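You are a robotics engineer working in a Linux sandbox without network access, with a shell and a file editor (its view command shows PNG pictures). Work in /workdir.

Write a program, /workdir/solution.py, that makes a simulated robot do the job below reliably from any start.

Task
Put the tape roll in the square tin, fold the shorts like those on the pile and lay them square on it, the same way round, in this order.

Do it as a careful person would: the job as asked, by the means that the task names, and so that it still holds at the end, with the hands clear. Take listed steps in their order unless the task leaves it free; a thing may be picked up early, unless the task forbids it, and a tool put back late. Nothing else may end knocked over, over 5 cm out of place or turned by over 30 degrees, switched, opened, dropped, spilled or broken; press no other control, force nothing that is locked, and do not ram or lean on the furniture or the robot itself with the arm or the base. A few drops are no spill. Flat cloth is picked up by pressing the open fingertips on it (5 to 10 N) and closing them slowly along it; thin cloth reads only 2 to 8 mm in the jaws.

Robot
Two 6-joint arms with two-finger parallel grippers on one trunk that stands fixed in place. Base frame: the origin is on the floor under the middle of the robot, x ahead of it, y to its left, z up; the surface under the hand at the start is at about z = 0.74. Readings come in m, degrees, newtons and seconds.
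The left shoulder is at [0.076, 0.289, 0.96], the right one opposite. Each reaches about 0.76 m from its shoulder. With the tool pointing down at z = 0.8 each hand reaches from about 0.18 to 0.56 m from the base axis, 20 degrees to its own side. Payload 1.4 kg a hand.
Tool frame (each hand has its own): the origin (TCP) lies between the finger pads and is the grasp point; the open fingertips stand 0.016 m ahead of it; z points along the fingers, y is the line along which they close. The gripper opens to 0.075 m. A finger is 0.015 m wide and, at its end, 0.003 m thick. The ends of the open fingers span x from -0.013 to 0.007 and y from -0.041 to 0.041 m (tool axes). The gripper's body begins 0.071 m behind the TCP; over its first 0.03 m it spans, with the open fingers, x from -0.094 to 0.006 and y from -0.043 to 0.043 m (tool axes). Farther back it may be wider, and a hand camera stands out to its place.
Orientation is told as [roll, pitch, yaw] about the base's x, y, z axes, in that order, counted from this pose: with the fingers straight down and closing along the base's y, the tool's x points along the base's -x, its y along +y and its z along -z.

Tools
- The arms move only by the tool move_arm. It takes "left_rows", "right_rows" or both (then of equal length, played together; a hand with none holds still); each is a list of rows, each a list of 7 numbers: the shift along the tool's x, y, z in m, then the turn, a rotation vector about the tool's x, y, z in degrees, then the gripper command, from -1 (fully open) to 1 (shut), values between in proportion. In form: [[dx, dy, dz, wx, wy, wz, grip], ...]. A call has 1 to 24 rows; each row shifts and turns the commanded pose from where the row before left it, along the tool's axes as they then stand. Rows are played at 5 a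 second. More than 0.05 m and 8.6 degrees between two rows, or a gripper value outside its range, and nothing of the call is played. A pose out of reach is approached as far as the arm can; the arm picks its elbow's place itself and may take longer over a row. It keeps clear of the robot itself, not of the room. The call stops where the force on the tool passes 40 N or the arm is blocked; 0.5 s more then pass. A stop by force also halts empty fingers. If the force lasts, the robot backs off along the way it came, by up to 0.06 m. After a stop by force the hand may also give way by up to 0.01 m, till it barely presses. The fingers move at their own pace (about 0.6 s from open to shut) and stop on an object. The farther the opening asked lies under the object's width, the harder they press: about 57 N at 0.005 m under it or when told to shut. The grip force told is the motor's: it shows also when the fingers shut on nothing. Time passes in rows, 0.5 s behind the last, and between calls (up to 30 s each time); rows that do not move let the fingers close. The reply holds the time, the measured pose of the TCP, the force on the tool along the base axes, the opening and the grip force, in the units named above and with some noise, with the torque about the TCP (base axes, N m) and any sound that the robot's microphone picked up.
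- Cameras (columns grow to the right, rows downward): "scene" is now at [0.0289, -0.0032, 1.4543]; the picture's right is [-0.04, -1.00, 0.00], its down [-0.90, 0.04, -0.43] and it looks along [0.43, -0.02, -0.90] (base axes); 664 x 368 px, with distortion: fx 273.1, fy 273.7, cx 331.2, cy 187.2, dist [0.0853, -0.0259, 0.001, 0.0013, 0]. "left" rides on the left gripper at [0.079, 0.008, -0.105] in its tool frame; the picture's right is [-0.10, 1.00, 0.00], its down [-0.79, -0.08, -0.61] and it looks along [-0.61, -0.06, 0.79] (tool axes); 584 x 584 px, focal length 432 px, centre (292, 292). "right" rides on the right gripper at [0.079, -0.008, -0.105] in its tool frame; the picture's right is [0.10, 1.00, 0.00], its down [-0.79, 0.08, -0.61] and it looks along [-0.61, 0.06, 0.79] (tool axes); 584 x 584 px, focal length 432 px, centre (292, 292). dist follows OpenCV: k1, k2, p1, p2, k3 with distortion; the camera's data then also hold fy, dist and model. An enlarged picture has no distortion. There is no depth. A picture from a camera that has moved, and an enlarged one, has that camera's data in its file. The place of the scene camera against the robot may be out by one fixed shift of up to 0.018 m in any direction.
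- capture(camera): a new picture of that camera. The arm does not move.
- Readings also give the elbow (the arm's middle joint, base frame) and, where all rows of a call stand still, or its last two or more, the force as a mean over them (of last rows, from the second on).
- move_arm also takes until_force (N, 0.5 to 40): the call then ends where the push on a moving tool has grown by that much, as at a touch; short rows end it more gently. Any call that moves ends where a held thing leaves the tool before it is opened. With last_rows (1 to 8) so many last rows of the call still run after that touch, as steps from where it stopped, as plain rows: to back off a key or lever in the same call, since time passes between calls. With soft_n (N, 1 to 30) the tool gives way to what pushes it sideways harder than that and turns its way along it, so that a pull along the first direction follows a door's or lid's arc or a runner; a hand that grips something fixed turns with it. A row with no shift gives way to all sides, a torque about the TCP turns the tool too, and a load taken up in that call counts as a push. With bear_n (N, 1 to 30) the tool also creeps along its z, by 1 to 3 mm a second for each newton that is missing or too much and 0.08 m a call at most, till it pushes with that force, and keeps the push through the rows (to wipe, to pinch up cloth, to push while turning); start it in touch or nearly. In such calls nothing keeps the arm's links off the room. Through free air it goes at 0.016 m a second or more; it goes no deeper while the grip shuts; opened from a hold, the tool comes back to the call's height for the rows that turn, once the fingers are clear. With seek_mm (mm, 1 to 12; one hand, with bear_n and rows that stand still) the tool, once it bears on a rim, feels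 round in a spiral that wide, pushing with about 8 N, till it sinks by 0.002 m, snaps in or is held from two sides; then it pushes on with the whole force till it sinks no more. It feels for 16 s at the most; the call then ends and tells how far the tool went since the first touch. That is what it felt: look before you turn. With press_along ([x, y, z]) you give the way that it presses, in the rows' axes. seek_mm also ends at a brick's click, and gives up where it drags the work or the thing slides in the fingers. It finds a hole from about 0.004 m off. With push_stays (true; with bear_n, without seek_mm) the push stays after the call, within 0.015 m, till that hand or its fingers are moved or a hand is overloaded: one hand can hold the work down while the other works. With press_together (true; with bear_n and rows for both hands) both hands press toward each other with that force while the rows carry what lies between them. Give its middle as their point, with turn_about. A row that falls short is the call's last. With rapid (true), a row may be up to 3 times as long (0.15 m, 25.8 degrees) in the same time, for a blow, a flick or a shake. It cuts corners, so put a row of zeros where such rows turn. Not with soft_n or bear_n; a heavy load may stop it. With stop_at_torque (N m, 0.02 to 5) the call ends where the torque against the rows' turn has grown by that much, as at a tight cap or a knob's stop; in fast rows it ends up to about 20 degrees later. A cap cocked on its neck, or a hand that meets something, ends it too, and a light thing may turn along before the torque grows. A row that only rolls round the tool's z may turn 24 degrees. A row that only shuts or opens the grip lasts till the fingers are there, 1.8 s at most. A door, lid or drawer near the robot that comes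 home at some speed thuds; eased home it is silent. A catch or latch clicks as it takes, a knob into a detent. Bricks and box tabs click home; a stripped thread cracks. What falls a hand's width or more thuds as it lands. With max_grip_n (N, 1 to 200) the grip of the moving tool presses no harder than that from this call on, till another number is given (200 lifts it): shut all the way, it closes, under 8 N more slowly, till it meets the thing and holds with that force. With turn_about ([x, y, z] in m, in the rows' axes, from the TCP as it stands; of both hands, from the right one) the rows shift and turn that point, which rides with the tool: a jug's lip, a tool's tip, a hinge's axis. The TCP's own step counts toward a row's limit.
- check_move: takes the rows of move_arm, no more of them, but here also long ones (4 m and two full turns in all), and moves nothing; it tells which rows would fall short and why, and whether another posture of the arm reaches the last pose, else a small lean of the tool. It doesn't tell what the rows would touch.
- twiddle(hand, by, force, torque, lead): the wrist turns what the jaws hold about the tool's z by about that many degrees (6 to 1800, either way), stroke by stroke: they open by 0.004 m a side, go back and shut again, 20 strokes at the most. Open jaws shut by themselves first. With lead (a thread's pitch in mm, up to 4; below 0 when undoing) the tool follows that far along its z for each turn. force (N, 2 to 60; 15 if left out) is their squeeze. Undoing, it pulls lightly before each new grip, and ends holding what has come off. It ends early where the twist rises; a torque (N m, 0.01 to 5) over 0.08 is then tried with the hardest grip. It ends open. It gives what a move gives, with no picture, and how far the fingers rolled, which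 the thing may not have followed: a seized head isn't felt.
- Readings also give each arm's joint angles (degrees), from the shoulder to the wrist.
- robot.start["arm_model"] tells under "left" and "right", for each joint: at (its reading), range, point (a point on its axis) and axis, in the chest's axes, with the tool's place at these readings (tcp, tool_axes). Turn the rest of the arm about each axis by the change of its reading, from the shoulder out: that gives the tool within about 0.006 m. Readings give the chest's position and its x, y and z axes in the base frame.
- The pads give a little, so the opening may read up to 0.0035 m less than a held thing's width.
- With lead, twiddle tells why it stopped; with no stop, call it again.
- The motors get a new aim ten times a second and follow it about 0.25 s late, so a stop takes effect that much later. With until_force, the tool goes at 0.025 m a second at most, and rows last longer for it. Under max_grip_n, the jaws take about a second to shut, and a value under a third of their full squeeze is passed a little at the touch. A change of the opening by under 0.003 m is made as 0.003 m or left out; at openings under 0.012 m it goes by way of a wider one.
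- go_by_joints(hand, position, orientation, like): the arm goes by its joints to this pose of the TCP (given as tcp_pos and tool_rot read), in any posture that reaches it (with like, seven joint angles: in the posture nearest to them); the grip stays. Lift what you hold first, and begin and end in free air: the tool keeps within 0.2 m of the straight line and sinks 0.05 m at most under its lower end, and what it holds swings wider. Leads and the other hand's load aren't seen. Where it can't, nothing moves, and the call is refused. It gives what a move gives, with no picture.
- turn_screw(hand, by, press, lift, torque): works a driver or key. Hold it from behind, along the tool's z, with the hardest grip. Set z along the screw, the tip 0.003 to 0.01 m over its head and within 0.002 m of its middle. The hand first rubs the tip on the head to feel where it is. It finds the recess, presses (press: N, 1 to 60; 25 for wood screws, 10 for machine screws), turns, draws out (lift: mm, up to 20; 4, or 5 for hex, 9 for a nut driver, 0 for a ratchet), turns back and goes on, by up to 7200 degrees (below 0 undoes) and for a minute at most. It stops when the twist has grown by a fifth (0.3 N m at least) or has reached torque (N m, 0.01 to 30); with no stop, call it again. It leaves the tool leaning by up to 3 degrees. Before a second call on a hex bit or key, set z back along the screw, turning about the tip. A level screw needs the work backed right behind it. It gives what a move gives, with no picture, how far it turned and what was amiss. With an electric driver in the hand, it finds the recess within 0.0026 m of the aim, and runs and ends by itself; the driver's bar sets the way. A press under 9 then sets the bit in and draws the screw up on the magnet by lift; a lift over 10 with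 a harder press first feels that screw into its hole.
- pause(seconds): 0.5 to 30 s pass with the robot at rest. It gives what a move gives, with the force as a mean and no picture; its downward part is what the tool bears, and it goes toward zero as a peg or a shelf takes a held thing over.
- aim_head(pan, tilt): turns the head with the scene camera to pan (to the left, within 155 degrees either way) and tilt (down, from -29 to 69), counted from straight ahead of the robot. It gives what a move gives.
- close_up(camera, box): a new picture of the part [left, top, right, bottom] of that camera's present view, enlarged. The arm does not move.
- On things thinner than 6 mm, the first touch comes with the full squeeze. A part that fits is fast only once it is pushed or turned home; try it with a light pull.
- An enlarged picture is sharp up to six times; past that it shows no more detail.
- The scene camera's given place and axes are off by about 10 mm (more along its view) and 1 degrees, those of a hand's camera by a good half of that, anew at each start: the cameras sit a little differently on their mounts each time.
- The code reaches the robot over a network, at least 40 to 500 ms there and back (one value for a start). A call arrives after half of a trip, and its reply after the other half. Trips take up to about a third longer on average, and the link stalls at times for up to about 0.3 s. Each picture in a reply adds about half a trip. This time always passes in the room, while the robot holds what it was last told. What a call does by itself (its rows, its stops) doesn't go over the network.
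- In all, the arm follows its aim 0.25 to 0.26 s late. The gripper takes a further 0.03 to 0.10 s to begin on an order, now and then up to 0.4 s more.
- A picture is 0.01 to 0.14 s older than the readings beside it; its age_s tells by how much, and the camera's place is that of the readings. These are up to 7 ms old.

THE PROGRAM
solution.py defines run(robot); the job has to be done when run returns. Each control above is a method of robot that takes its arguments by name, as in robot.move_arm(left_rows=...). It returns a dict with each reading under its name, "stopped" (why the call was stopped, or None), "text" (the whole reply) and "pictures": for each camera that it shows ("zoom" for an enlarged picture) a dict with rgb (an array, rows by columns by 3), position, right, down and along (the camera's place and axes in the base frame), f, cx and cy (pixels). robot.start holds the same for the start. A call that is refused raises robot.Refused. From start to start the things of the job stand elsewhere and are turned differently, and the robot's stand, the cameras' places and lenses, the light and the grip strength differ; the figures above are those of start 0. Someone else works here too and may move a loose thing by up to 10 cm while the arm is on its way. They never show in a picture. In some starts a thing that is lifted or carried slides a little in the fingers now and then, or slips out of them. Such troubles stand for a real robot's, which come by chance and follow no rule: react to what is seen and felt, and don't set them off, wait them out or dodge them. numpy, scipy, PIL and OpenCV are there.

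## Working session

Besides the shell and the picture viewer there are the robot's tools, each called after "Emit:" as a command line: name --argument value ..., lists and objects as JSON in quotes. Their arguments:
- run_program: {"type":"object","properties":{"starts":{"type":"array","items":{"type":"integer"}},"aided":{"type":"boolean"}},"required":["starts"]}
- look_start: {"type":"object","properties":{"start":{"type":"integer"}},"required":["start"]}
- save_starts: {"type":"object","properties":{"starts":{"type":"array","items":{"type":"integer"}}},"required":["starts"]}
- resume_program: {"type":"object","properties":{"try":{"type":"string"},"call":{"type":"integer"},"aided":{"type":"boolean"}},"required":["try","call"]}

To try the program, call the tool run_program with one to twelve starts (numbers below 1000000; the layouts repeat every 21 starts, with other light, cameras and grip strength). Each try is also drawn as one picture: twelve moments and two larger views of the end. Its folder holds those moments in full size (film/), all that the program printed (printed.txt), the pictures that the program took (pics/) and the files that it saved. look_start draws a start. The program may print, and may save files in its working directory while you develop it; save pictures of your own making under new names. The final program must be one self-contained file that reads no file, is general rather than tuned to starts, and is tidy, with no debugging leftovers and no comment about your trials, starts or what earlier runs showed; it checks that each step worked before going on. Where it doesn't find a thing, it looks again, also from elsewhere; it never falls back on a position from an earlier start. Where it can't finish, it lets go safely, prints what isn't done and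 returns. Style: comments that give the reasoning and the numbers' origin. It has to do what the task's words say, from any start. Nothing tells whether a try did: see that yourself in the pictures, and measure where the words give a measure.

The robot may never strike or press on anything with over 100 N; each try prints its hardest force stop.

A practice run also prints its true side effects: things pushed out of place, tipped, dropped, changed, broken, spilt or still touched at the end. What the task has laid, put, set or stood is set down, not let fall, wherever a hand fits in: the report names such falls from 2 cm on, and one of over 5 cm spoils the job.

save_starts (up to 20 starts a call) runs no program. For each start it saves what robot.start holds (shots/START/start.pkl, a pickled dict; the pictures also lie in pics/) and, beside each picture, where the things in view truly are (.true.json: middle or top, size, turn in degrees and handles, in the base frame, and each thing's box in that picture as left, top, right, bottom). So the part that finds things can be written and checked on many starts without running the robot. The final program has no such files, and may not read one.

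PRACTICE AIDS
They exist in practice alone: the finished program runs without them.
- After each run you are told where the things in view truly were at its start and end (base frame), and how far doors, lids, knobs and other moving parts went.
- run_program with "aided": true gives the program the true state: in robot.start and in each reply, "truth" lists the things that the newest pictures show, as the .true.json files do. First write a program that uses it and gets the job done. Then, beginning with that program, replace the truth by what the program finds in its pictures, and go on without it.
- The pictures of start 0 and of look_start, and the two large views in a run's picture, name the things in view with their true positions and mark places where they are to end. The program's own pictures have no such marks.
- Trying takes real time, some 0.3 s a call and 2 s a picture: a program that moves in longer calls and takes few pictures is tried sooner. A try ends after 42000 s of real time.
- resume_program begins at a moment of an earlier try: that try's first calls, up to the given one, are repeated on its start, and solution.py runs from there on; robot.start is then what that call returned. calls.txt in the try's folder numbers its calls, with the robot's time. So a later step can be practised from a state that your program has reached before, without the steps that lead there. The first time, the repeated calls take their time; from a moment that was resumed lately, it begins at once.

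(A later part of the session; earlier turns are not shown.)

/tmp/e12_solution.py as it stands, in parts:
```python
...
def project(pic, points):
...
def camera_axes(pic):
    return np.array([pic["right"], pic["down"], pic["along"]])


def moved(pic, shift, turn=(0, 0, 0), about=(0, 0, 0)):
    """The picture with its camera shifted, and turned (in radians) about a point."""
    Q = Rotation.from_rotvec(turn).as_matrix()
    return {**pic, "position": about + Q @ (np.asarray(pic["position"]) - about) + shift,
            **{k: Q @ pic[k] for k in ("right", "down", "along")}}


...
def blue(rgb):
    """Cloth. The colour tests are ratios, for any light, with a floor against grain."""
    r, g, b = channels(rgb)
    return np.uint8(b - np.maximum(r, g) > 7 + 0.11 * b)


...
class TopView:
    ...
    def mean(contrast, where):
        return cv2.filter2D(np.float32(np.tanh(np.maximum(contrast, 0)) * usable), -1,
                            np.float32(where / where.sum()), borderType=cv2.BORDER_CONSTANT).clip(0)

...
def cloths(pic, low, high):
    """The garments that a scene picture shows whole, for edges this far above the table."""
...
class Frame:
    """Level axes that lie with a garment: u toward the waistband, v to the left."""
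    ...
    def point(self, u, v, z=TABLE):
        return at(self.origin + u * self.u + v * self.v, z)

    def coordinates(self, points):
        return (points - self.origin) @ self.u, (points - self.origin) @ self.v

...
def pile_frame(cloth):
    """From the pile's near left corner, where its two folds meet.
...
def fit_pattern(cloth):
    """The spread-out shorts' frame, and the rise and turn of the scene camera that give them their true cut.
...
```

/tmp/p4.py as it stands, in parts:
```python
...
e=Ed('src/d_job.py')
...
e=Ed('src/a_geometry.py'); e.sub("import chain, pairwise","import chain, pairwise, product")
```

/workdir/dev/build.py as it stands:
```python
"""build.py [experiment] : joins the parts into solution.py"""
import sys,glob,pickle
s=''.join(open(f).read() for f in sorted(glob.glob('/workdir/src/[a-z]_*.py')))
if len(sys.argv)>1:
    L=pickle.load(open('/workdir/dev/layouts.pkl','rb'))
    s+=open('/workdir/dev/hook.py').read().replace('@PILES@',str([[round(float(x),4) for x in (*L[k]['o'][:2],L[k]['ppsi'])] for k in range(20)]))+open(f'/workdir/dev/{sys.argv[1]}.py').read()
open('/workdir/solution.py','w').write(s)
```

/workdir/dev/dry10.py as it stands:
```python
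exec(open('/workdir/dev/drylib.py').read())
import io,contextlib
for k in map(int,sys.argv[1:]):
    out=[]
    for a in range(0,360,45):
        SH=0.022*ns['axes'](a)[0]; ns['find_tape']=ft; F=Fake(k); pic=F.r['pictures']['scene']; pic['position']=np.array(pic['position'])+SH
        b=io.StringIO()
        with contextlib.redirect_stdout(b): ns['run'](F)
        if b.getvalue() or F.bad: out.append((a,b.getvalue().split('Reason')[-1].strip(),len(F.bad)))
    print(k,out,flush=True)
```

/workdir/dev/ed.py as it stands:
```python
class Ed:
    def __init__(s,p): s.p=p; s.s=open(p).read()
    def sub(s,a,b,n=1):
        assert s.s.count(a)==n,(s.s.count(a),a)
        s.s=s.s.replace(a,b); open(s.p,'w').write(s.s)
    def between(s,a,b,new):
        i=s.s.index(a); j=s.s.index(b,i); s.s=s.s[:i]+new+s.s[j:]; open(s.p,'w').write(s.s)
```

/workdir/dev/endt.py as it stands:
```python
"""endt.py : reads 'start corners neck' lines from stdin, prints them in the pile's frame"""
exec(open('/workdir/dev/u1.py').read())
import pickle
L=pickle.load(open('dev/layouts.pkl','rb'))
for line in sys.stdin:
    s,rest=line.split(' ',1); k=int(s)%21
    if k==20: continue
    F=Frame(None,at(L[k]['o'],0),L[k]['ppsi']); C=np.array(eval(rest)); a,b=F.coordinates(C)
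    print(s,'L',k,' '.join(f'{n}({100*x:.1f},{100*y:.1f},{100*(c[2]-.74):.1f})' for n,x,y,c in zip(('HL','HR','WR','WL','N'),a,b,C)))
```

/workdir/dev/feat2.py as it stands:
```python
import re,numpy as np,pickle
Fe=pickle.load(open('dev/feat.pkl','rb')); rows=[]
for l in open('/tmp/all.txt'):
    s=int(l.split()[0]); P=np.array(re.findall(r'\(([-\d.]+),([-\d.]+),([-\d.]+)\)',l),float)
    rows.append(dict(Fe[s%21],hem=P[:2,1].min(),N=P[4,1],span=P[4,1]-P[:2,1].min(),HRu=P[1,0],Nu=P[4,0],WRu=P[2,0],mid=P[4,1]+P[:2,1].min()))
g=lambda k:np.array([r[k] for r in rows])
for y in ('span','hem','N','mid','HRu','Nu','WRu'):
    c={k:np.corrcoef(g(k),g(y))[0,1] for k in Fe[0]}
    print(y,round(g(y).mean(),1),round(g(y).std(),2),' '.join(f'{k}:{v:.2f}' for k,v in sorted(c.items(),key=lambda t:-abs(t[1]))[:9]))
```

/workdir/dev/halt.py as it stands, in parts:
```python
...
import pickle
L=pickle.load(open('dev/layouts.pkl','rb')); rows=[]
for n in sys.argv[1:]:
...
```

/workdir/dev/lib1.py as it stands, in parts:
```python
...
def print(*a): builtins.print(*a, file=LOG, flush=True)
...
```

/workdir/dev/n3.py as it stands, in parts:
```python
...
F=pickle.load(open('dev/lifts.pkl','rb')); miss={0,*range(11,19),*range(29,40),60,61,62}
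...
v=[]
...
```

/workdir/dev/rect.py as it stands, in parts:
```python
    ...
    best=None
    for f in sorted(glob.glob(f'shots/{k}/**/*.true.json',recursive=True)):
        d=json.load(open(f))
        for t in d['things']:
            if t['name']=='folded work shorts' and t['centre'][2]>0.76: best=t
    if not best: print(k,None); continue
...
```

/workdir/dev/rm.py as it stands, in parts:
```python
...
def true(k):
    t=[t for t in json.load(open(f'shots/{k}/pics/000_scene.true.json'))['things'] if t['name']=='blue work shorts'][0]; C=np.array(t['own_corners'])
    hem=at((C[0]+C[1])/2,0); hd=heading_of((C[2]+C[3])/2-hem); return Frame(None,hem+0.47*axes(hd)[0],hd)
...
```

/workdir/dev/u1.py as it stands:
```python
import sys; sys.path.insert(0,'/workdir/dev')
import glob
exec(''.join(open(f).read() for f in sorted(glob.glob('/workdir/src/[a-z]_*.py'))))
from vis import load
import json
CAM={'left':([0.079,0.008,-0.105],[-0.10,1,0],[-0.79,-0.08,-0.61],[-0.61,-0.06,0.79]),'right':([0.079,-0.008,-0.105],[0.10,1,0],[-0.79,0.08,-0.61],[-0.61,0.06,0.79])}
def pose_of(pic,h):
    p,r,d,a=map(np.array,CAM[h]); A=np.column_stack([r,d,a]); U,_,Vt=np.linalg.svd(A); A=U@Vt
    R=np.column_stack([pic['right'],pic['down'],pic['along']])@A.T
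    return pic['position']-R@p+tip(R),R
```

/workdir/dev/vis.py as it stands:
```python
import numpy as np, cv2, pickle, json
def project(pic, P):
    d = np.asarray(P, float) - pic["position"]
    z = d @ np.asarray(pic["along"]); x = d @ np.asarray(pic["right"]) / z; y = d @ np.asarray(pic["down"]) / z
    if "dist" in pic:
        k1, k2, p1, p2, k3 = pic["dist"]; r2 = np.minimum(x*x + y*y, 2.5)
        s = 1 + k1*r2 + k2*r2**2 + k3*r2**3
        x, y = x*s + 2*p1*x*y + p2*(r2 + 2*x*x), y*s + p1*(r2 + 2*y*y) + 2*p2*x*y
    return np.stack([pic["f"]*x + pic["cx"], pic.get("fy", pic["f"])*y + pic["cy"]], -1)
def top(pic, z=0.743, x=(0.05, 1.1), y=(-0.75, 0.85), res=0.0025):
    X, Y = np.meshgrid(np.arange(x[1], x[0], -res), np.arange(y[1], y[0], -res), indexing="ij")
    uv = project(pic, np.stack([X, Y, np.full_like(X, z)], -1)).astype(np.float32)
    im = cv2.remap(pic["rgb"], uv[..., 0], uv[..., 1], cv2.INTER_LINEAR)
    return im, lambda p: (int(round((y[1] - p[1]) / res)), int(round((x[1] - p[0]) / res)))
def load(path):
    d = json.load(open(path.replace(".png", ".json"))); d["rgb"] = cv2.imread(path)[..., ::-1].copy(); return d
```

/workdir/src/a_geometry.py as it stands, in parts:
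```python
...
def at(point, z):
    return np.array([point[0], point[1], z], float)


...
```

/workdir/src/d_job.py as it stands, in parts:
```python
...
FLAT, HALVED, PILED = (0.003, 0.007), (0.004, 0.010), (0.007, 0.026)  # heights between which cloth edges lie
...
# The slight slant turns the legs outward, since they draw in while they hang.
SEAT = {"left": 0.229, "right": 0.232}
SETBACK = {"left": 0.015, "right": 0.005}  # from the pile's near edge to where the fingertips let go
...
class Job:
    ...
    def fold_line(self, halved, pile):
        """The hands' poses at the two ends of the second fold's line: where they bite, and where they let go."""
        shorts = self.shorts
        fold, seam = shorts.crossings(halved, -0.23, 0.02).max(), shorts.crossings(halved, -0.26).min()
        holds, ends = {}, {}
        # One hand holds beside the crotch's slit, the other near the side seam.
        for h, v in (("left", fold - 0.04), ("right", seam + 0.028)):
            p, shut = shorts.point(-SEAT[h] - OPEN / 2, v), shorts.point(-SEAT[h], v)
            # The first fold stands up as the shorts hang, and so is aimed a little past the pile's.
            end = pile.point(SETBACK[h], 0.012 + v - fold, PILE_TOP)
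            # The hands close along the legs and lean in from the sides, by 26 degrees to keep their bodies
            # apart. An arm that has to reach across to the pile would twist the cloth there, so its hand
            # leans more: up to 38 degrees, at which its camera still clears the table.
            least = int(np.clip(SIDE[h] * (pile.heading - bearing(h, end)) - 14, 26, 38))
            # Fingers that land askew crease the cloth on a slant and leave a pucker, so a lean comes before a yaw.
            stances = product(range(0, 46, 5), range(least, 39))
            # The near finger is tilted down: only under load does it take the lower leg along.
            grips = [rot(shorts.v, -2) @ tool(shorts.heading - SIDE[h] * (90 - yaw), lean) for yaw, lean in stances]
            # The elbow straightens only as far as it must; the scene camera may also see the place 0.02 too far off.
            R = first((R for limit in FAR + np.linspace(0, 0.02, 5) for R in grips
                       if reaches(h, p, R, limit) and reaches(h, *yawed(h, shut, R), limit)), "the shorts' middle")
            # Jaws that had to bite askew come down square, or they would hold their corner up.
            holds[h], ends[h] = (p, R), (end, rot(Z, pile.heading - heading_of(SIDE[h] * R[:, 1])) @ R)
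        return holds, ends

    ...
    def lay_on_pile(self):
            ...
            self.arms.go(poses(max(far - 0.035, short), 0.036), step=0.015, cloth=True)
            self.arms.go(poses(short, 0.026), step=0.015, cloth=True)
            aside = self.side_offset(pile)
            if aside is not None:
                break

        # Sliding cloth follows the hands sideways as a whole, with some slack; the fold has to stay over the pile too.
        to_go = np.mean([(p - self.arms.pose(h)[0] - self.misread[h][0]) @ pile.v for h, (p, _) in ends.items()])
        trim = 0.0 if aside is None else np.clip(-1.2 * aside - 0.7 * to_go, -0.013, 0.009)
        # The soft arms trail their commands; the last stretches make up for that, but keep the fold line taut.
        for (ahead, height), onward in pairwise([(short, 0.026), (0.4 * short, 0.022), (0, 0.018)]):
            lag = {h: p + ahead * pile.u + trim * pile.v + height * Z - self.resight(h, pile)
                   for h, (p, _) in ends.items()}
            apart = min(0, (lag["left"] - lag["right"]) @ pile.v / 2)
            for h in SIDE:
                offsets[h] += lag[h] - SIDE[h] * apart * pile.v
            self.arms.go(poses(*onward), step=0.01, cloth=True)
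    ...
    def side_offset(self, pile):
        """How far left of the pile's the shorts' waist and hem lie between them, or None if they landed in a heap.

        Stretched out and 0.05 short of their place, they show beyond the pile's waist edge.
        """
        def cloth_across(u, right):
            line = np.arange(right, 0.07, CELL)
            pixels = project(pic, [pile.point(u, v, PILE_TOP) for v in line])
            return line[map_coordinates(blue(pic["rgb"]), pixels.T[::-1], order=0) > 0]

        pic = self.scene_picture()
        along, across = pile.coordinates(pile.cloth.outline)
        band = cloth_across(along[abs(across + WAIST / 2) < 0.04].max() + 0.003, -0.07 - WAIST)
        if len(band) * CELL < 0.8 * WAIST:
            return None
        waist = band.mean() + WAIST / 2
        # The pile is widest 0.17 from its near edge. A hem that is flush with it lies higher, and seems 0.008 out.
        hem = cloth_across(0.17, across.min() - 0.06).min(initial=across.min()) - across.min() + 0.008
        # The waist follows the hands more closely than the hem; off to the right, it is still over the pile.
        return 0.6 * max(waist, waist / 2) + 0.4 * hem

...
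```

View /workdir/m0.png

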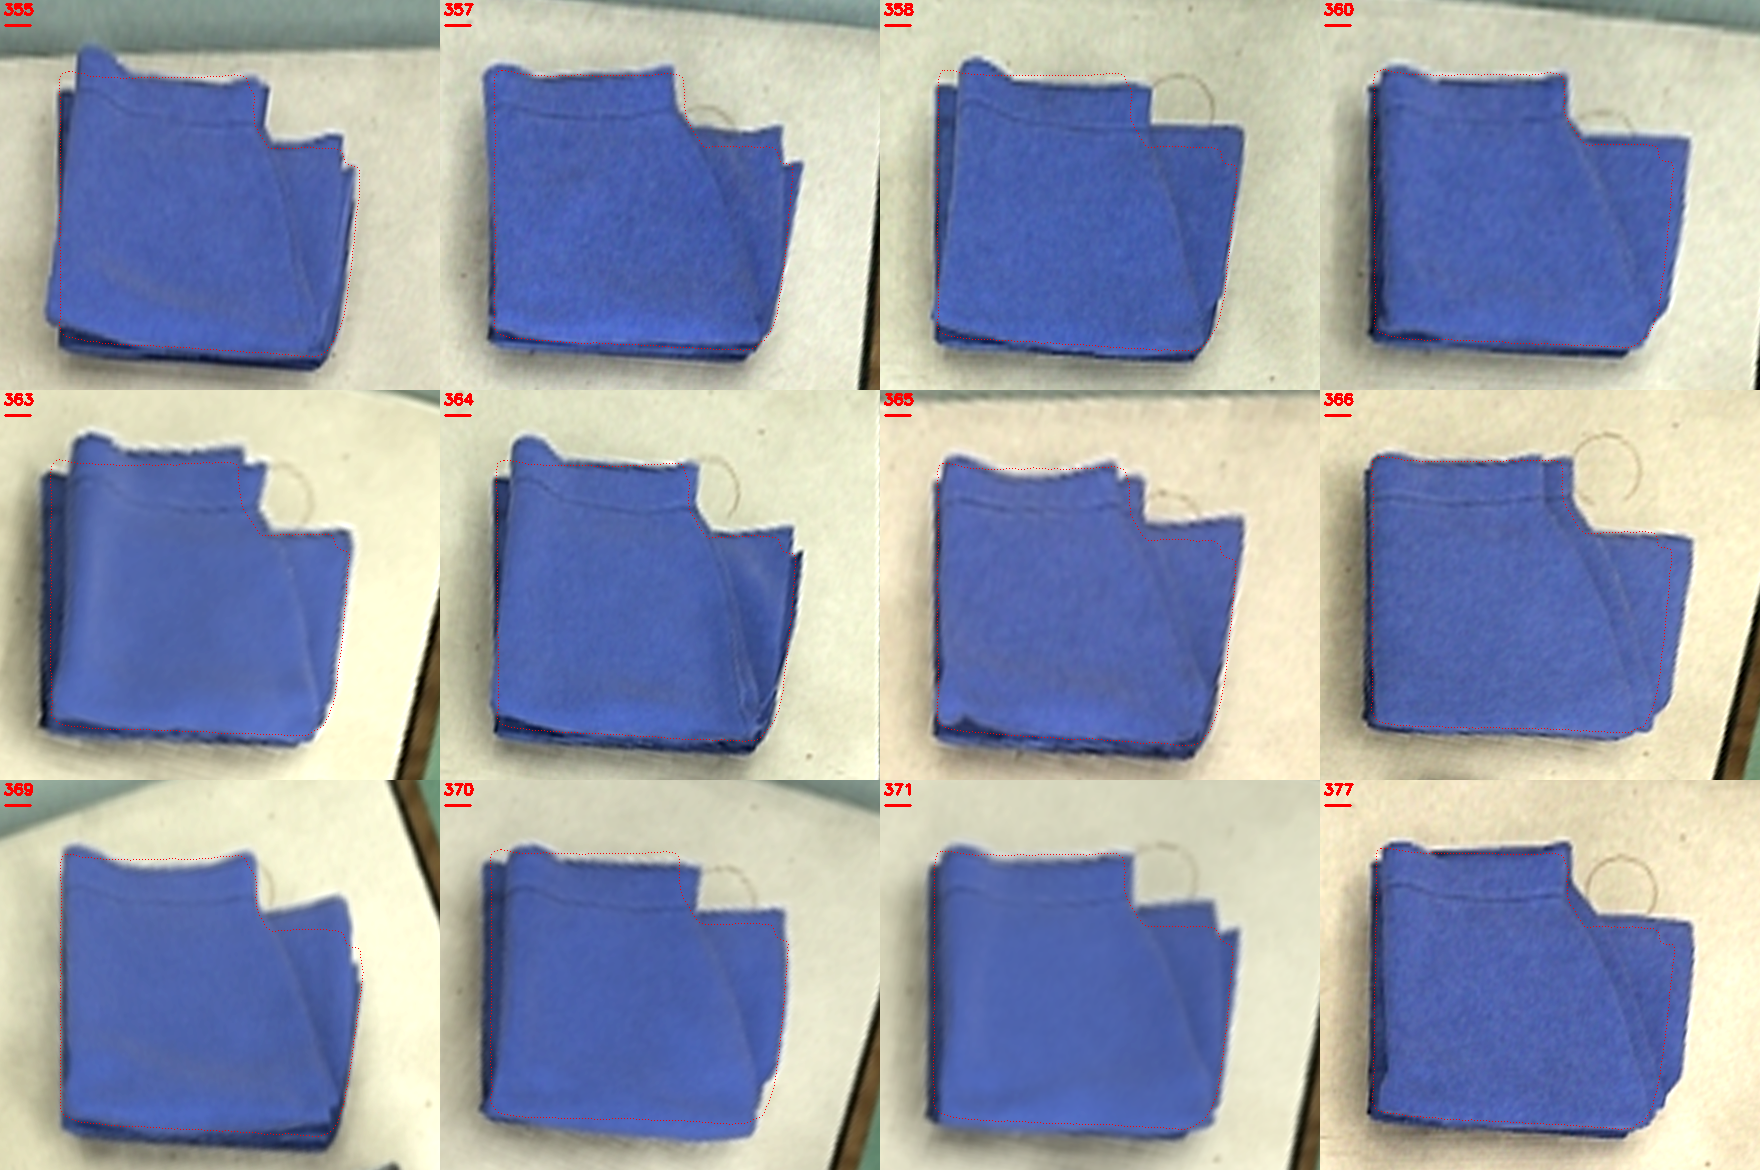

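```bash
cd /workdir && cat dev/piles.py; python dev/endt.py < dev/ends.txt > /tmp/all.txt; python dev/feat2.py; cat >> dev/feat2.py <<'E'
from scipy.stats import f_oneway
ks=np.array([int(l.split()[0])%21 for l in open('/tmp/all.txt')])
for y in ('span','hem','N'):
    print(y,f_oneway(*[g(y)[ks==k] for k in range(20)]))
for k in sorted(range(20),key=lambda k:g('hem')[ks==k].mean()):
    print(k,(ks==k).sum(),'hem %.1f N %.1f span %.1f'%tuple(g(y)[ks==k].mean() for y in ('hem','N','span')),{a:round(float(Fe[k][a])) for a in ('sh','ph','turn','px','py','far','rbear','rdist','rlean','llean','lpdist','rpdist','rlandyaw','llandyaw')})
E
python dev/feat2.py | tail -23
```

```text
"""piles.py run idx cols res [starts] : top-down views in the pile's frame from the idx-th zooms, with the pile's first outline"""
exec(open('/workdir/dev/u1.py').read())
run=sys.argv[1]; idx=[int(i) for i in sys.argv[2].split(',')]; cols=int(sys.argv[3]); res=float(sys.argv[4]); only=sys.argv[5:]
ds=sorted(glob.glob(f'runs/{run}_start*'),key=lambda d:int(d.split('start')[1])); ims=[]
for i in idx:
  for d in ds:
    if only and d.split('start')[1] not in only: continue
    sc=sorted(glob.glob(d+'/pics/*scene.png')); zs=sorted(glob.glob(d+'/pics/*zoom.png')) or sc
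    if len(zs)<abs(i): continue
    first=load(sc[1]); _,rise,turn=fit_pattern(max(cloths(moved(first,0),*FLAT),key=lambda c:c.area)); turn=camera_axes(first)@turn
    fix=lambda p: moved(p,rise*Z,turn@camera_axes(p),p['position']); first=fix(first)
    f=pile_frame(min(cloths(first,*PILED),key=lambda c:c.area))
    B,A=np.meshgrid(np.arange(0.06,-0.38,-res),np.arange(0.33,-0.06,-res)); W=f.point(0,0,0.768)+A[...,None]*f.u+B[...,None]*f.v
    top=lambda pic,dz: cv2.remap(pic['rgb'],np.float32(project(pic,W+dz*Z)),None,cv2.INTER_CUBIC)
    im=top(fix(load(zs[i])),0.016); m=blue(im)>0; im=np.clip(255*(im/255.)**1.0*170/np.median(im[...,2][m]),0,255).astype(np.uint8)
    c=max(cv2.findContours(blue(top(first,0)),cv2.RETR_EXTERNAL,cv2.CHAIN_APPROX_NONE)[0],key=cv2.contourArea)
    for x,y in c[::3,0]: im[y,x]=(255,0,0)
    cv2.line(im,(5,25),(5+int(0.025/res),25),(255,0,0),2)
    cv2.putText(im,d.split('start')[1],(3,14),0,0.5,(255,0,0),2); ims.append(im)
while len(ims)%cols: ims.append(np.zeros_like(ims[0]))
cv2.imwrite('m0.png',np.vstack([np.hstack(ims[i:i+cols]) for i in range(0,len(ims),cols)])[...,::-1])
span 30.1 1.92 rq4:-0.23 rstretch:-0.22 rdist:-0.20 sh:-0.20 ry:-0.20 lq5:-0.19 ly:-0.17 llean:0.17 py:-0.17
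hem -30.6 1.17 rpdist:0.31 rq4:0.30 rx:0.29 rstretch:0.28 px:0.27 rdist:0.27 sh:0.26 rbear:-0.24 lq5:0.24
N -0.4 1.11 lpdist:0.27 llandtw:-0.26 llandyaw:-0.18 ryaw:-0.17 ry:-0.16 py:-0.15 ly:-0.15 ldist:0.15 far:-0.13
mid -31.0 1.24 lpdist:0.45 llandtw:-0.41 rpdist:0.37 far:-0.34 px:0.31 rbear:-0.31 rx:0.29 ldist:0.29 ryaw:-0.26
HRu 19.9 1.11 ryaw:0.22 rlandyaw:-0.19 llandyaw:0.17 rlandtw:0.17 llandtw:0.16 lstretch:-0.16 lq4:-0.15 ldist:-0.14 rlean:-0.14
Nu 25.8 0.98 rlandtw:0.26 rq5:0.23 sh:0.23 rlean:0.22 lq5:0.21 llean:-0.18 rq4:0.18 rbear:-0.18 rdist:0.16
WRu 26.7 0.82 llandyaw:-0.48 py:-0.43 ry:-0.40 ly:-0.37 rlean:-0.36 rlandyaw:-0.35 llean:0.34 rdist:-0.33 rq5:-0.32
span F_onewayResult(statistic=np.float64(3.1085914492877755), pvalue=np.float64(0.00044486587493576123))
hem F_onewayResult(statistic=np.float64(4.037572293739198), pvalue=np.float64(1.909811515710309e-05))
N F_onewayResult(statistic=np.float64(2.3465392299875436), pvalue=np.float64(0.006584885509317728))
2 3 hem -32.0 N -0.0 span 32.0 {'sh': -12, 'ph': 0, 'turn': 12, 'px': 42, 'py': -12, 'far': 15, 'rbear': 51, 'rdist': 45, 'rlean': 26, 'llean': 36, 'lpdist': 59, 'rpdist': 37, 'rlandyaw': 28, 'llandyaw': -39}
16 4 hem -31.8 N -0.3 span 31.6 {'sh': -4, 'ph': -2, 'turn': 1, 'px': 42, 'py': -15, 'far': 15, 'rbear': 35, 'rdist': 39, 'rlean': 26, 'llean': 36, 'lpdist': 61, 'rpdist': 37, 'rlandyaw': 28, 'llandyaw': -39}
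0 4 hem -31.8 N 1.6 span 33.5 {'sh': -3, 'ph': 2, 'turn': 5, 'px': 54, 'py': -19, 'far': 9, 'rbear': 31, 'rdist': 48, 'rlean': 26, 'llean': 34, 'lpdist': 72, 'rpdist': 51, 'rlandyaw': 28, 'llandyaw': -47}
18 4 hem -31.4 N 0.6 span 32.0 {'sh': -2, 'ph': 7, 'turn': 9, 'px': 48, 'py': -16, 'far': 14, 'rbear': 35, 'rdist': 43, 'rlean': 26, 'llean': 38, 'lpdist': 65, 'rpdist': 46, 'rlandyaw': 26, 'llandyaw': -41}
14 5 hem -31.4 N -0.7 span 30.7 {'sh': 1, 'ph': 11, 'turn': 11, 'px': 47, 'py': -13, 'far': 14, 'rbear': 34, 'rdist': 50, 'rlean': 26, 'llean': 38, 'lpdist': 63, 'rpdist': 47, 'rlandyaw': 26, 'llandyaw': -41}
9 4 hem -31.4 N -0.5 span 30.9 {'sh': -2, 'ph': 12, 'turn': 13, 'px': 35, 'py': -22, 'far': 17, 'rbear': 35, 'rdist': 38, 'rlean': 26, 'llean': 38, 'lpdist': 63, 'rpdist': 38, 'rlandyaw': 13, 'llandyaw': -41}
8 4 hem -31.1 N -0.8 span 30.4 {'sh': 14, 'ph': 13, 'turn': -1, 'px': 58, 'py': 3, 'far': 14, 'rbear': 26, 'rdist': 57, 'rlean': 36, 'llean': 27, 'lpdist': 62, 'rpdist': 59, 'rlandyaw': 34, 'llandyaw': -30}
3 4 hem -31.1 N -0.4 span 30.7 {'sh': -4, 'ph': 3, 'turn': 6, 'px': 44, 'py': -18, 'far': 13, 'rbear': 38, 'rdist': 38, 'rlean': 26, 'llean': 38, 'lpdist': 64, 'rpdist': 41, 'rlandyaw': 26, 'llandyaw': -41}
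17 4 hem -31.0 N -0.8 span 30.2 {'sh': -9, 'ph': 1, 'turn': 10, 'px': 44, 'py': -14, 'far': 13, 'rbear': 47, 'rdist': 43, 'rlean': 26, 'llean': 37, 'lpdist': 61, 'rpdist': 40, 'rlandyaw': 26, 'llandyaw': -40}
4 3 hem -30.4 N -0.3 span 30.1 {'sh': -3, 'ph': -11, 'turn': -8, 'px': 56, 'py': -5, 'far': 14, 'rbear': 40, 'rdist': 51, 'rlean': 26, 'llean': 26, 'lpdist': 63, 'rpdist': 46, 'rlandyaw': 28, 'llandyaw': -29}
10 3 hem -30.4 N -1.4 span 29.0 {'sh': -3, 'ph': 6, 'turn': 9, 'px': 45, 'py': -11, 'far': 14, 'rbear': 41, 'rdist': 50, 'rlean': 26, 'llean': 38, 'lpdist': 60, 'rpdist': 42, 'rlandyaw': 28, 'llandyaw': -41}
11 4 hem -30.2 N -0.9 span 29.3 {'sh': 1, 'ph': 12, 'turn': 11, 'px': 47, 'py': -6, 'far': 13, 'rbear': 40, 'rdist': 54, 'rlean': 26, 'llean': 38, 'lpdist': 58, 'rpdist': 46, 'rlandyaw': 28, 'llandyaw': -41}
15 4 hem -30.1 N -0.1 span 30.0 {'sh': -13, 'ph': 4, 'turn': 18, 'px': 42, 'py': -25, 'far': 15, 'rbear': 39, 'rdist': 41, 'rlean': 26, 'llean': 38, 'lpdist': 69, 'rpdist': 43, 'rlandyaw': 16, 'llandyaw': -56}
1 4 hem -30.0 N -2.0 span 28.0 {'sh': -2, 'ph': 0, 'turn': 2, 'px': 51, 'py': -7, 'far': 14, 'rbear': 37, 'rdist': 51, 'rlean': 26, 'llean': 26, 'lpdist': 62, 'rpdist': 46, 'rlandyaw': 28, 'llandyaw': -28}
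7 4 hem -30.0 N 0.4 span 30.4 {'sh': 10, 'ph': 11, 'turn': 1, 'px': 59, 'py': -2, 'far': 13, 'rbear': 28, 'rdist': 60, 'rlean': 38, 'llean': 28, 'lpdist': 65, 'rpdist': 58, 'rlandyaw': 34, 'llandyaw': -34}
5 3 hem -30.0 N -0.4 span 29.6 {'sh': -2, 'ph': -14, 'turn': -12, 'px': 50, 'py': -5, 'far': 13, 'rbear': 44, 'rdist': 47, 'rlean': 26, 'llean': 26, 'lpdist': 59, 'rpdist': 39, 'rlandyaw': 28, 'llandyaw': -28}
19 4 hem -29.8 N -0.5 span 29.3 {'sh': 5, 'ph': 3, 'turn': -1, 'px': 64, 'py': 3, 'far': 11, 'rbear': 33, 'rdist': 58, 'rlean': 35, 'llean': 26, 'lpdist': 67, 'rpdist': 61, 'rlandyaw': 38, 'llandyaw': -33}
12 5 hem -29.6 N -0.7 span 28.9 {'sh': 5, 'ph': -15, 'turn': -20, 'px': 65, 'py': -5, 'far': 6, 'rbear': 27, 'rdist': 55, 'rlean': 28, 'llean': 26, 'lpdist': 71, 'rpdist': 54, 'rlandyaw': 31, 'llandyaw': -27}
6 4 hem -29.5 N -0.5 span 29.0 {'sh': 2, 'ph': 15, 'turn': 13, 'px': 52, 'py': -22, 'far': 11, 'rbear': 23, 'rdist': 50, 'rlean': 26, 'llean': 38, 'lpdist': 73, 'rpdist': 55, 'rlandyaw': 18, 'llandyaw': -63}
13 5 hem -28.9 N -0.9 span 28.1 {'sh': 4, 'ph': 20, 'turn': 16, 'px': 43, 'py': -18, 'far': 14, 'rbear': 31, 'rdist': 43, 'rlean': 26, 'llean': 38, 'lpdist': 64, 'rpdist': 47, 'rlandyaw': 15, 'llandyaw': -41}
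```

```bash
cd /workdir && cat > dev/feat3.py <<'E'
import io,contextlib
with contextlib.redirect_stdout(io.StringIO()): exec(open('dev/feat2.py').read())
from itertools import combinations
names=[k for k in Fe[0] if g(k).std()>0.3]
for y in ('hem','span','mid'):
  Y=g(y)
  for n in (1,2,3):
    res=[]
    for c in combinations(names,n):
        X=np.c_[np.ones(len(Y)),np.transpose([g(k) for k in c])]; e=np.zeros(len(Y))
        for k in range(20):
            m=ks==k; e[m]=Y[m]-X[m]@np.linalg.lstsq(X[~m],Y[~m],rcond=None)[0]
        res.append((round(float(e.std()),2),c,np.linalg.lstsq(X,Y,rcond=None)[0][1:].round(3).tolist()))
    print(y,round(Y.std(),2),*sorted(res)[:3],sep='\n   ')
E
python dev/feat3.py
```

```text
hem
   1.17
   (1.17, ('rpdist',), [0.051])
   (1.19, ('px',), [0.04])
   (1.19, ('rdist',), [0.047])
hem
   1.17
   (1.1, ('px', 'rlandyaw'), [0.099, -0.108])
   (1.13, ('rdist', 'rlandyaw'), [0.113, -0.101])
   (1.14, ('px', 'rlandtw'), [0.067, 0.578])
hem
   1.17
   (1.06, ('lpdist', 'px', 'rlandyaw'), [-0.13, 0.175, -0.188])
   (1.07, ('rpdist', 'rpbear', 'rlandyaw'), [0.081, 0.046, -0.147])
   (1.07, ('ry', 'px', 'rlandyaw'), [0.085, 0.088, -0.155])
span
   1.92
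   (1.94, ('rq4',), [-0.035])
   (1.94, ('rstretch',), [-0.067])
   (1.96, ('rdist',), [-0.058])
span
   1.92
   (1.83, ('py', 'rlandyaw'), [-0.213, 0.258])
   (1.88, ('rdist', 'rlandyaw'), [-0.144, 0.132])
   (1.88, ('rstretch', 'rlandyaw'), [-0.143, 0.118])
span
   1.92
   (1.76, ('rpbear', 'ph', 'rlandyaw'), [-0.165, -0.151, 0.25])
   (1.8, ('lpdist', 'px', 'rlandyaw'), [0.303, -0.267, 0.296])
   (1.83, ('lpbear', 'ph', 'rlandyaw'), [-0.158, -0.151, 0.222])
mid
   1.24
   (1.14, ('lpdist',), [0.129])
   (1.17, ('llandtw',), [-0.208])
   (1.22, ('far',), [-0.185])
mid
   1.24
   (1.14, ('far', 'llandtw'), [-0.124, -0.168])
   (1.14, ('lpdist', 'ry'), [0.15, 0.044])
   (1.14, ('lpdist', 'ryaw'), [0.126, -0.139])
mid
   1.24
   (1.1, ('lpdist', 'ry', 'rq4'), [0.281, 0.178, -0.068])
   (1.12, ('lpdist', 'rx', 'rdist'), [0.305, -0.419, 0.302])
   (1.13, ('lpdist', 'rq4', 'rdist'), [0.168, -0.075, 0.152])
```

```bash
cd /workdir && cat > dev/final.py <<'E'
"""final.py : true corners against the pile's true rectangle, and top views of the narrow ones, registered on their true corners"""
exec(open('/workdir/dev/u1.py').read())
import pickle
L=pickle.load(open('dev/layouts.pkl','rb')); P={20:([0.55,-0.309],-2.0)}
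for k in range(20):
    for f in glob.glob(f'shots/{k}/**/*.true.json',recursive=True):
        for t in json.load(open(f))['things']:
            if t['name']=='folded work shorts' and t['centre'][2]>0.76: P[k]=t['centre'][:2],t['yaw']+90
    if k not in P: P[k]=Frame(None,at(L[k]['o'],0),L[k]['ppsi']).point(0.131,-0.1505)[:2],L[k]['ppsi']; print('layout',k,'pile from pictures')
ims=[]
for run,fn in (('091','/tmp/e91.txt'),('092','/tmp/e92.txt')):
    for line in open(fn):
        s,rest=line.split(' ',1); c,h=P[int(s)%21]; F=Frame(None,at(c,0),h); C=np.array(eval(rest)); u,v=F.coordinates(C)
        print(s,'out past the pile (cm): right %.1f  far %.1f  waist left %.1f'%(100*(-v.min()-.1585),100*(u.max()-.139),100*(v[4]-.1585)))
        if s in sys.argv[1:]:
            sc=sorted(glob.glob(f'runs/{run}_start{s}/pics/*scene.png')); first=load(sc[1])
            _,rise,turn=fit_pattern(max(cloths(moved(first,0),*FLAT),key=lambda c:c.area)); turn=camera_axes(first)@turn
            fix=lambda p: moved(p,rise*Z,turn@camera_axes(p),p['position'])
            f=pile_frame(min(cloths(fix(first),*PILED),key=lambda c:c.area)); res=0.0007
            B,A=np.meshgrid(np.arange(0.04,-0.35,-res),np.arange(0.31,-0.04,-res)); W=f.point(0,0,0.780)+A[...,None]*f.u+B[...,None]*f.v
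            pic=fix(load(sc[-1])); im=cv2.remap(pic['rgb'],np.float32(project(pic,W)),None,cv2.INTER_CUBIC)
            im=np.clip(im*(190/np.median(im[...,2][blue(im)>0])),0,255).astype(np.uint8)
            for cm in range(-34,4):
                x=int((0.04-cm/100)/res)
                for y in (170,400): cv2.line(im,(x,y),(x,y+(12 if cm%5==0 else 5)),(255,0,0),1)
                if cm%5==0: cv2.putText(im,str(-cm),(x-8,165),0,0.4,(255,0,0),1)
            cv2.putText(im,s,(3,14),0,0.5,(255,0,0),2); ims.append(im)
cv2.imwrite('m1.png',np.vstack([np.hstack(ims[i:i+3]) for i in range(0,len(ims),3)])[...,::-1])
E
python dev/final.py 341 346 347 351 355 363 364 369 370
```

```text
layout 7 pile from pictures
layout 8 pile from pictures
layout 11 pile from pictures
layout 12 pile from pictures
layout 14 pile from pictures
layout 19 pile from pictures
338 out past the pile (cm): right 1.6  far -0.3  waist left -0.2
339 out past the pile (cm): right 1.1  far -0.3  waist left -1.3
340 out past the pile (cm): right -1.3  far 0.5  waist left -1.7
341 out past the pile (cm): right -1.6  far -0.5  waist left -0.7
345 out past the pile (cm): right 0.4  far -0.3  waist left -1.5
346 out past the pile (cm): right -1.6  far -0.4  waist left -2.6
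347 out past the pile (cm): right -1.5  far -1.0  waist left -2.3
351 out past the pile (cm): right -0.9  far -0.8  waist left -1.8
352 out past the pile (cm): right 0.5  far 0.3  waist left -1.3
353 out past the pile (cm): right 0.0  far 0.4  waist left -0.7
354 out past the pile (cm): right 0.7  far -0.7  waist left 0.2
356 out past the pile (cm): right 0.1  far 1.2  waist left 0.2
355 out past the pile (cm): right -1.3  far -0.1  waist left -2.3
357 out past the pile (cm): right -0.2  far 0.6  waist left 1.1
358 out past the pile (cm): right -0.4  far -0.9  waist left -2.8
363 out past the pile (cm): right -1.0  far 1.2  waist left -2.7
364 out past the pile (cm): right -1.5  far 0.1  waist left -1.4
365 out past the pile (cm): right -0.5  far -1.0  waist left -1.9
369 out past the pile (cm): right -1.8  far -1.0  waist left -1.1
370 out past the pile (cm): right -1.4  far -1.2  waist left -2.2
371 out past the pile (cm): right -0.7  far -0.2  waist left -1.4
366 out past the pile (cm): right 1.1  far -0.2  waist left -0.8
377 out past the pile (cm): right 1.0  far 0.9  waist left -0.6
360 out past the pile (cm): right 0.6  far -0.7  waist left -0.7
```

View /workdir/m1.png

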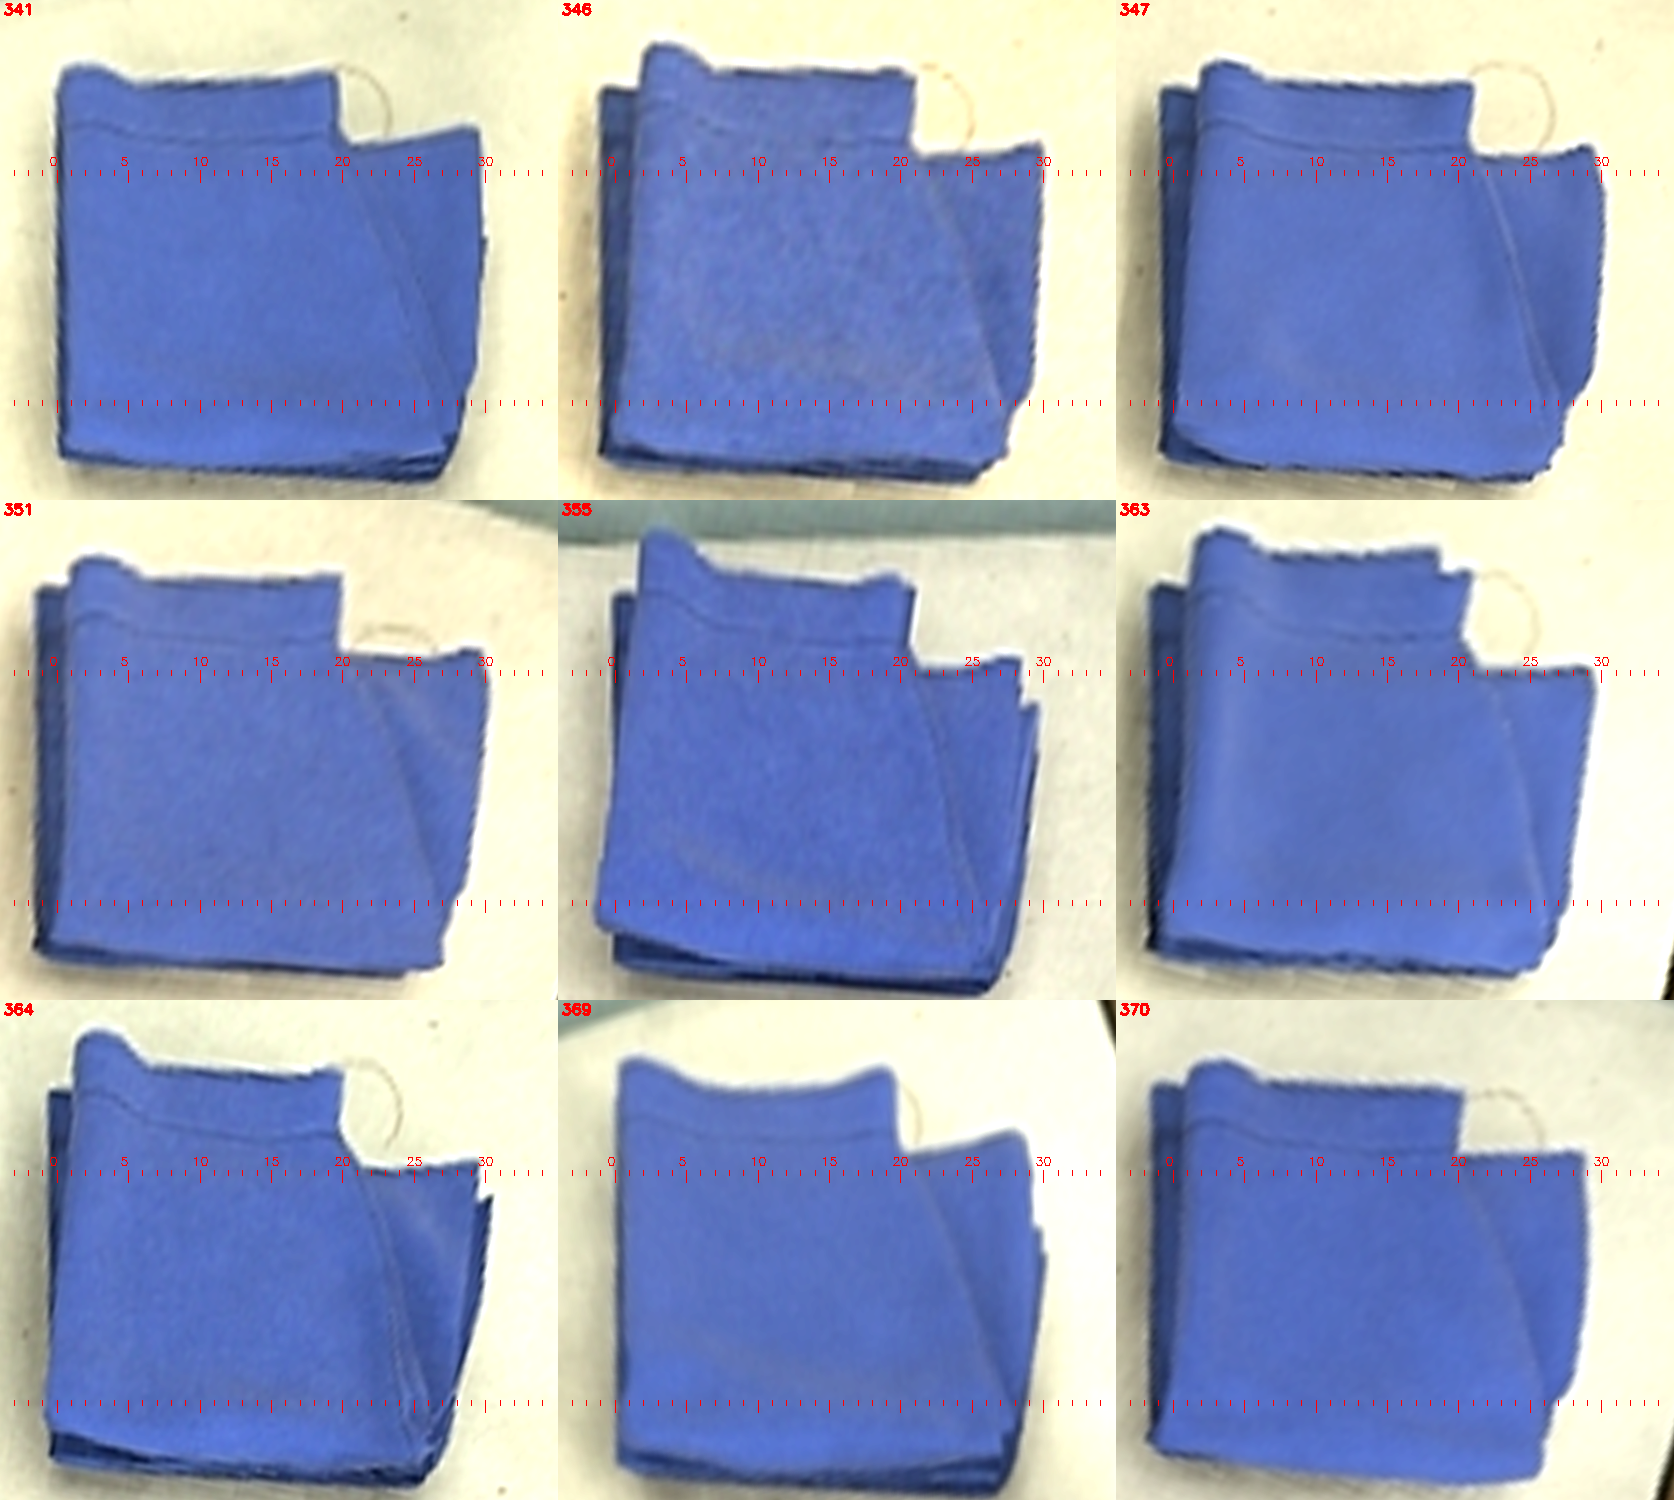

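```bash
cd /workdir && python - <<'E'
exec(open('dev/ed.py').read()); e=Ed('src/d_job.py')
e.sub('SEAT = {"left": 0.229, "right": 0.232}','SEAT = {"left": 0.228, "right": 0.233}')
e.sub('0.012 + v - fold','0.015 + v - fold')
e.sub('-0.013, 0.009)','-0.015, 0.007)')
e.sub('and seems 0.008 out','and seems 0.005 out')
e.sub('- across.min() + 0.008','- across.min() + 0.005')
E
python dev/build.py; diff solution.py old/solution_091.py; awk 'length>120' solution.py; timeout 400 python dev/dry10.py 12 & timeout 400 python dev/dry10.py 7; wait
```

```text
662c662
< SEAT = {"left": 0.228, "right": 0.233}
---
> SEAT = {"left": 0.229, "right": 0.232}
998c998
<             end = pile.point(SETBACK[h], 0.015 + v - fold, PILE_TOP)
---
>             end = pile.point(SETBACK[h], 0.012 + v - fold, PILE_TOP)
1102c1102
<         trim = 0.0 if aside is None else np.clip(-1.2 * aside - 0.7 * to_go, -0.015, 0.007)
---
>         trim = 0.0 if aside is None else np.clip(-1.2 * aside - 0.7 * to_go, -0.013, 0.009)
1160,1161c1160,1161
<         # The pile is widest 0.17 from its near edge. A hem that is flush with it lies higher, and seems 0.005 out.
<         hem = cloth_across(0.17, across.min() - 0.06).min(initial=across.min()) - across.min() + 0.005
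---
>         # The pile is widest 0.17 from its near edge. A hem that is flush with it lies higher, and seems 0.008 out.
>         hem = cloth_across(0.17, across.min() - 0.06).min(initial=across.min()) - across.min() + 0.008
7 []
12 []
```

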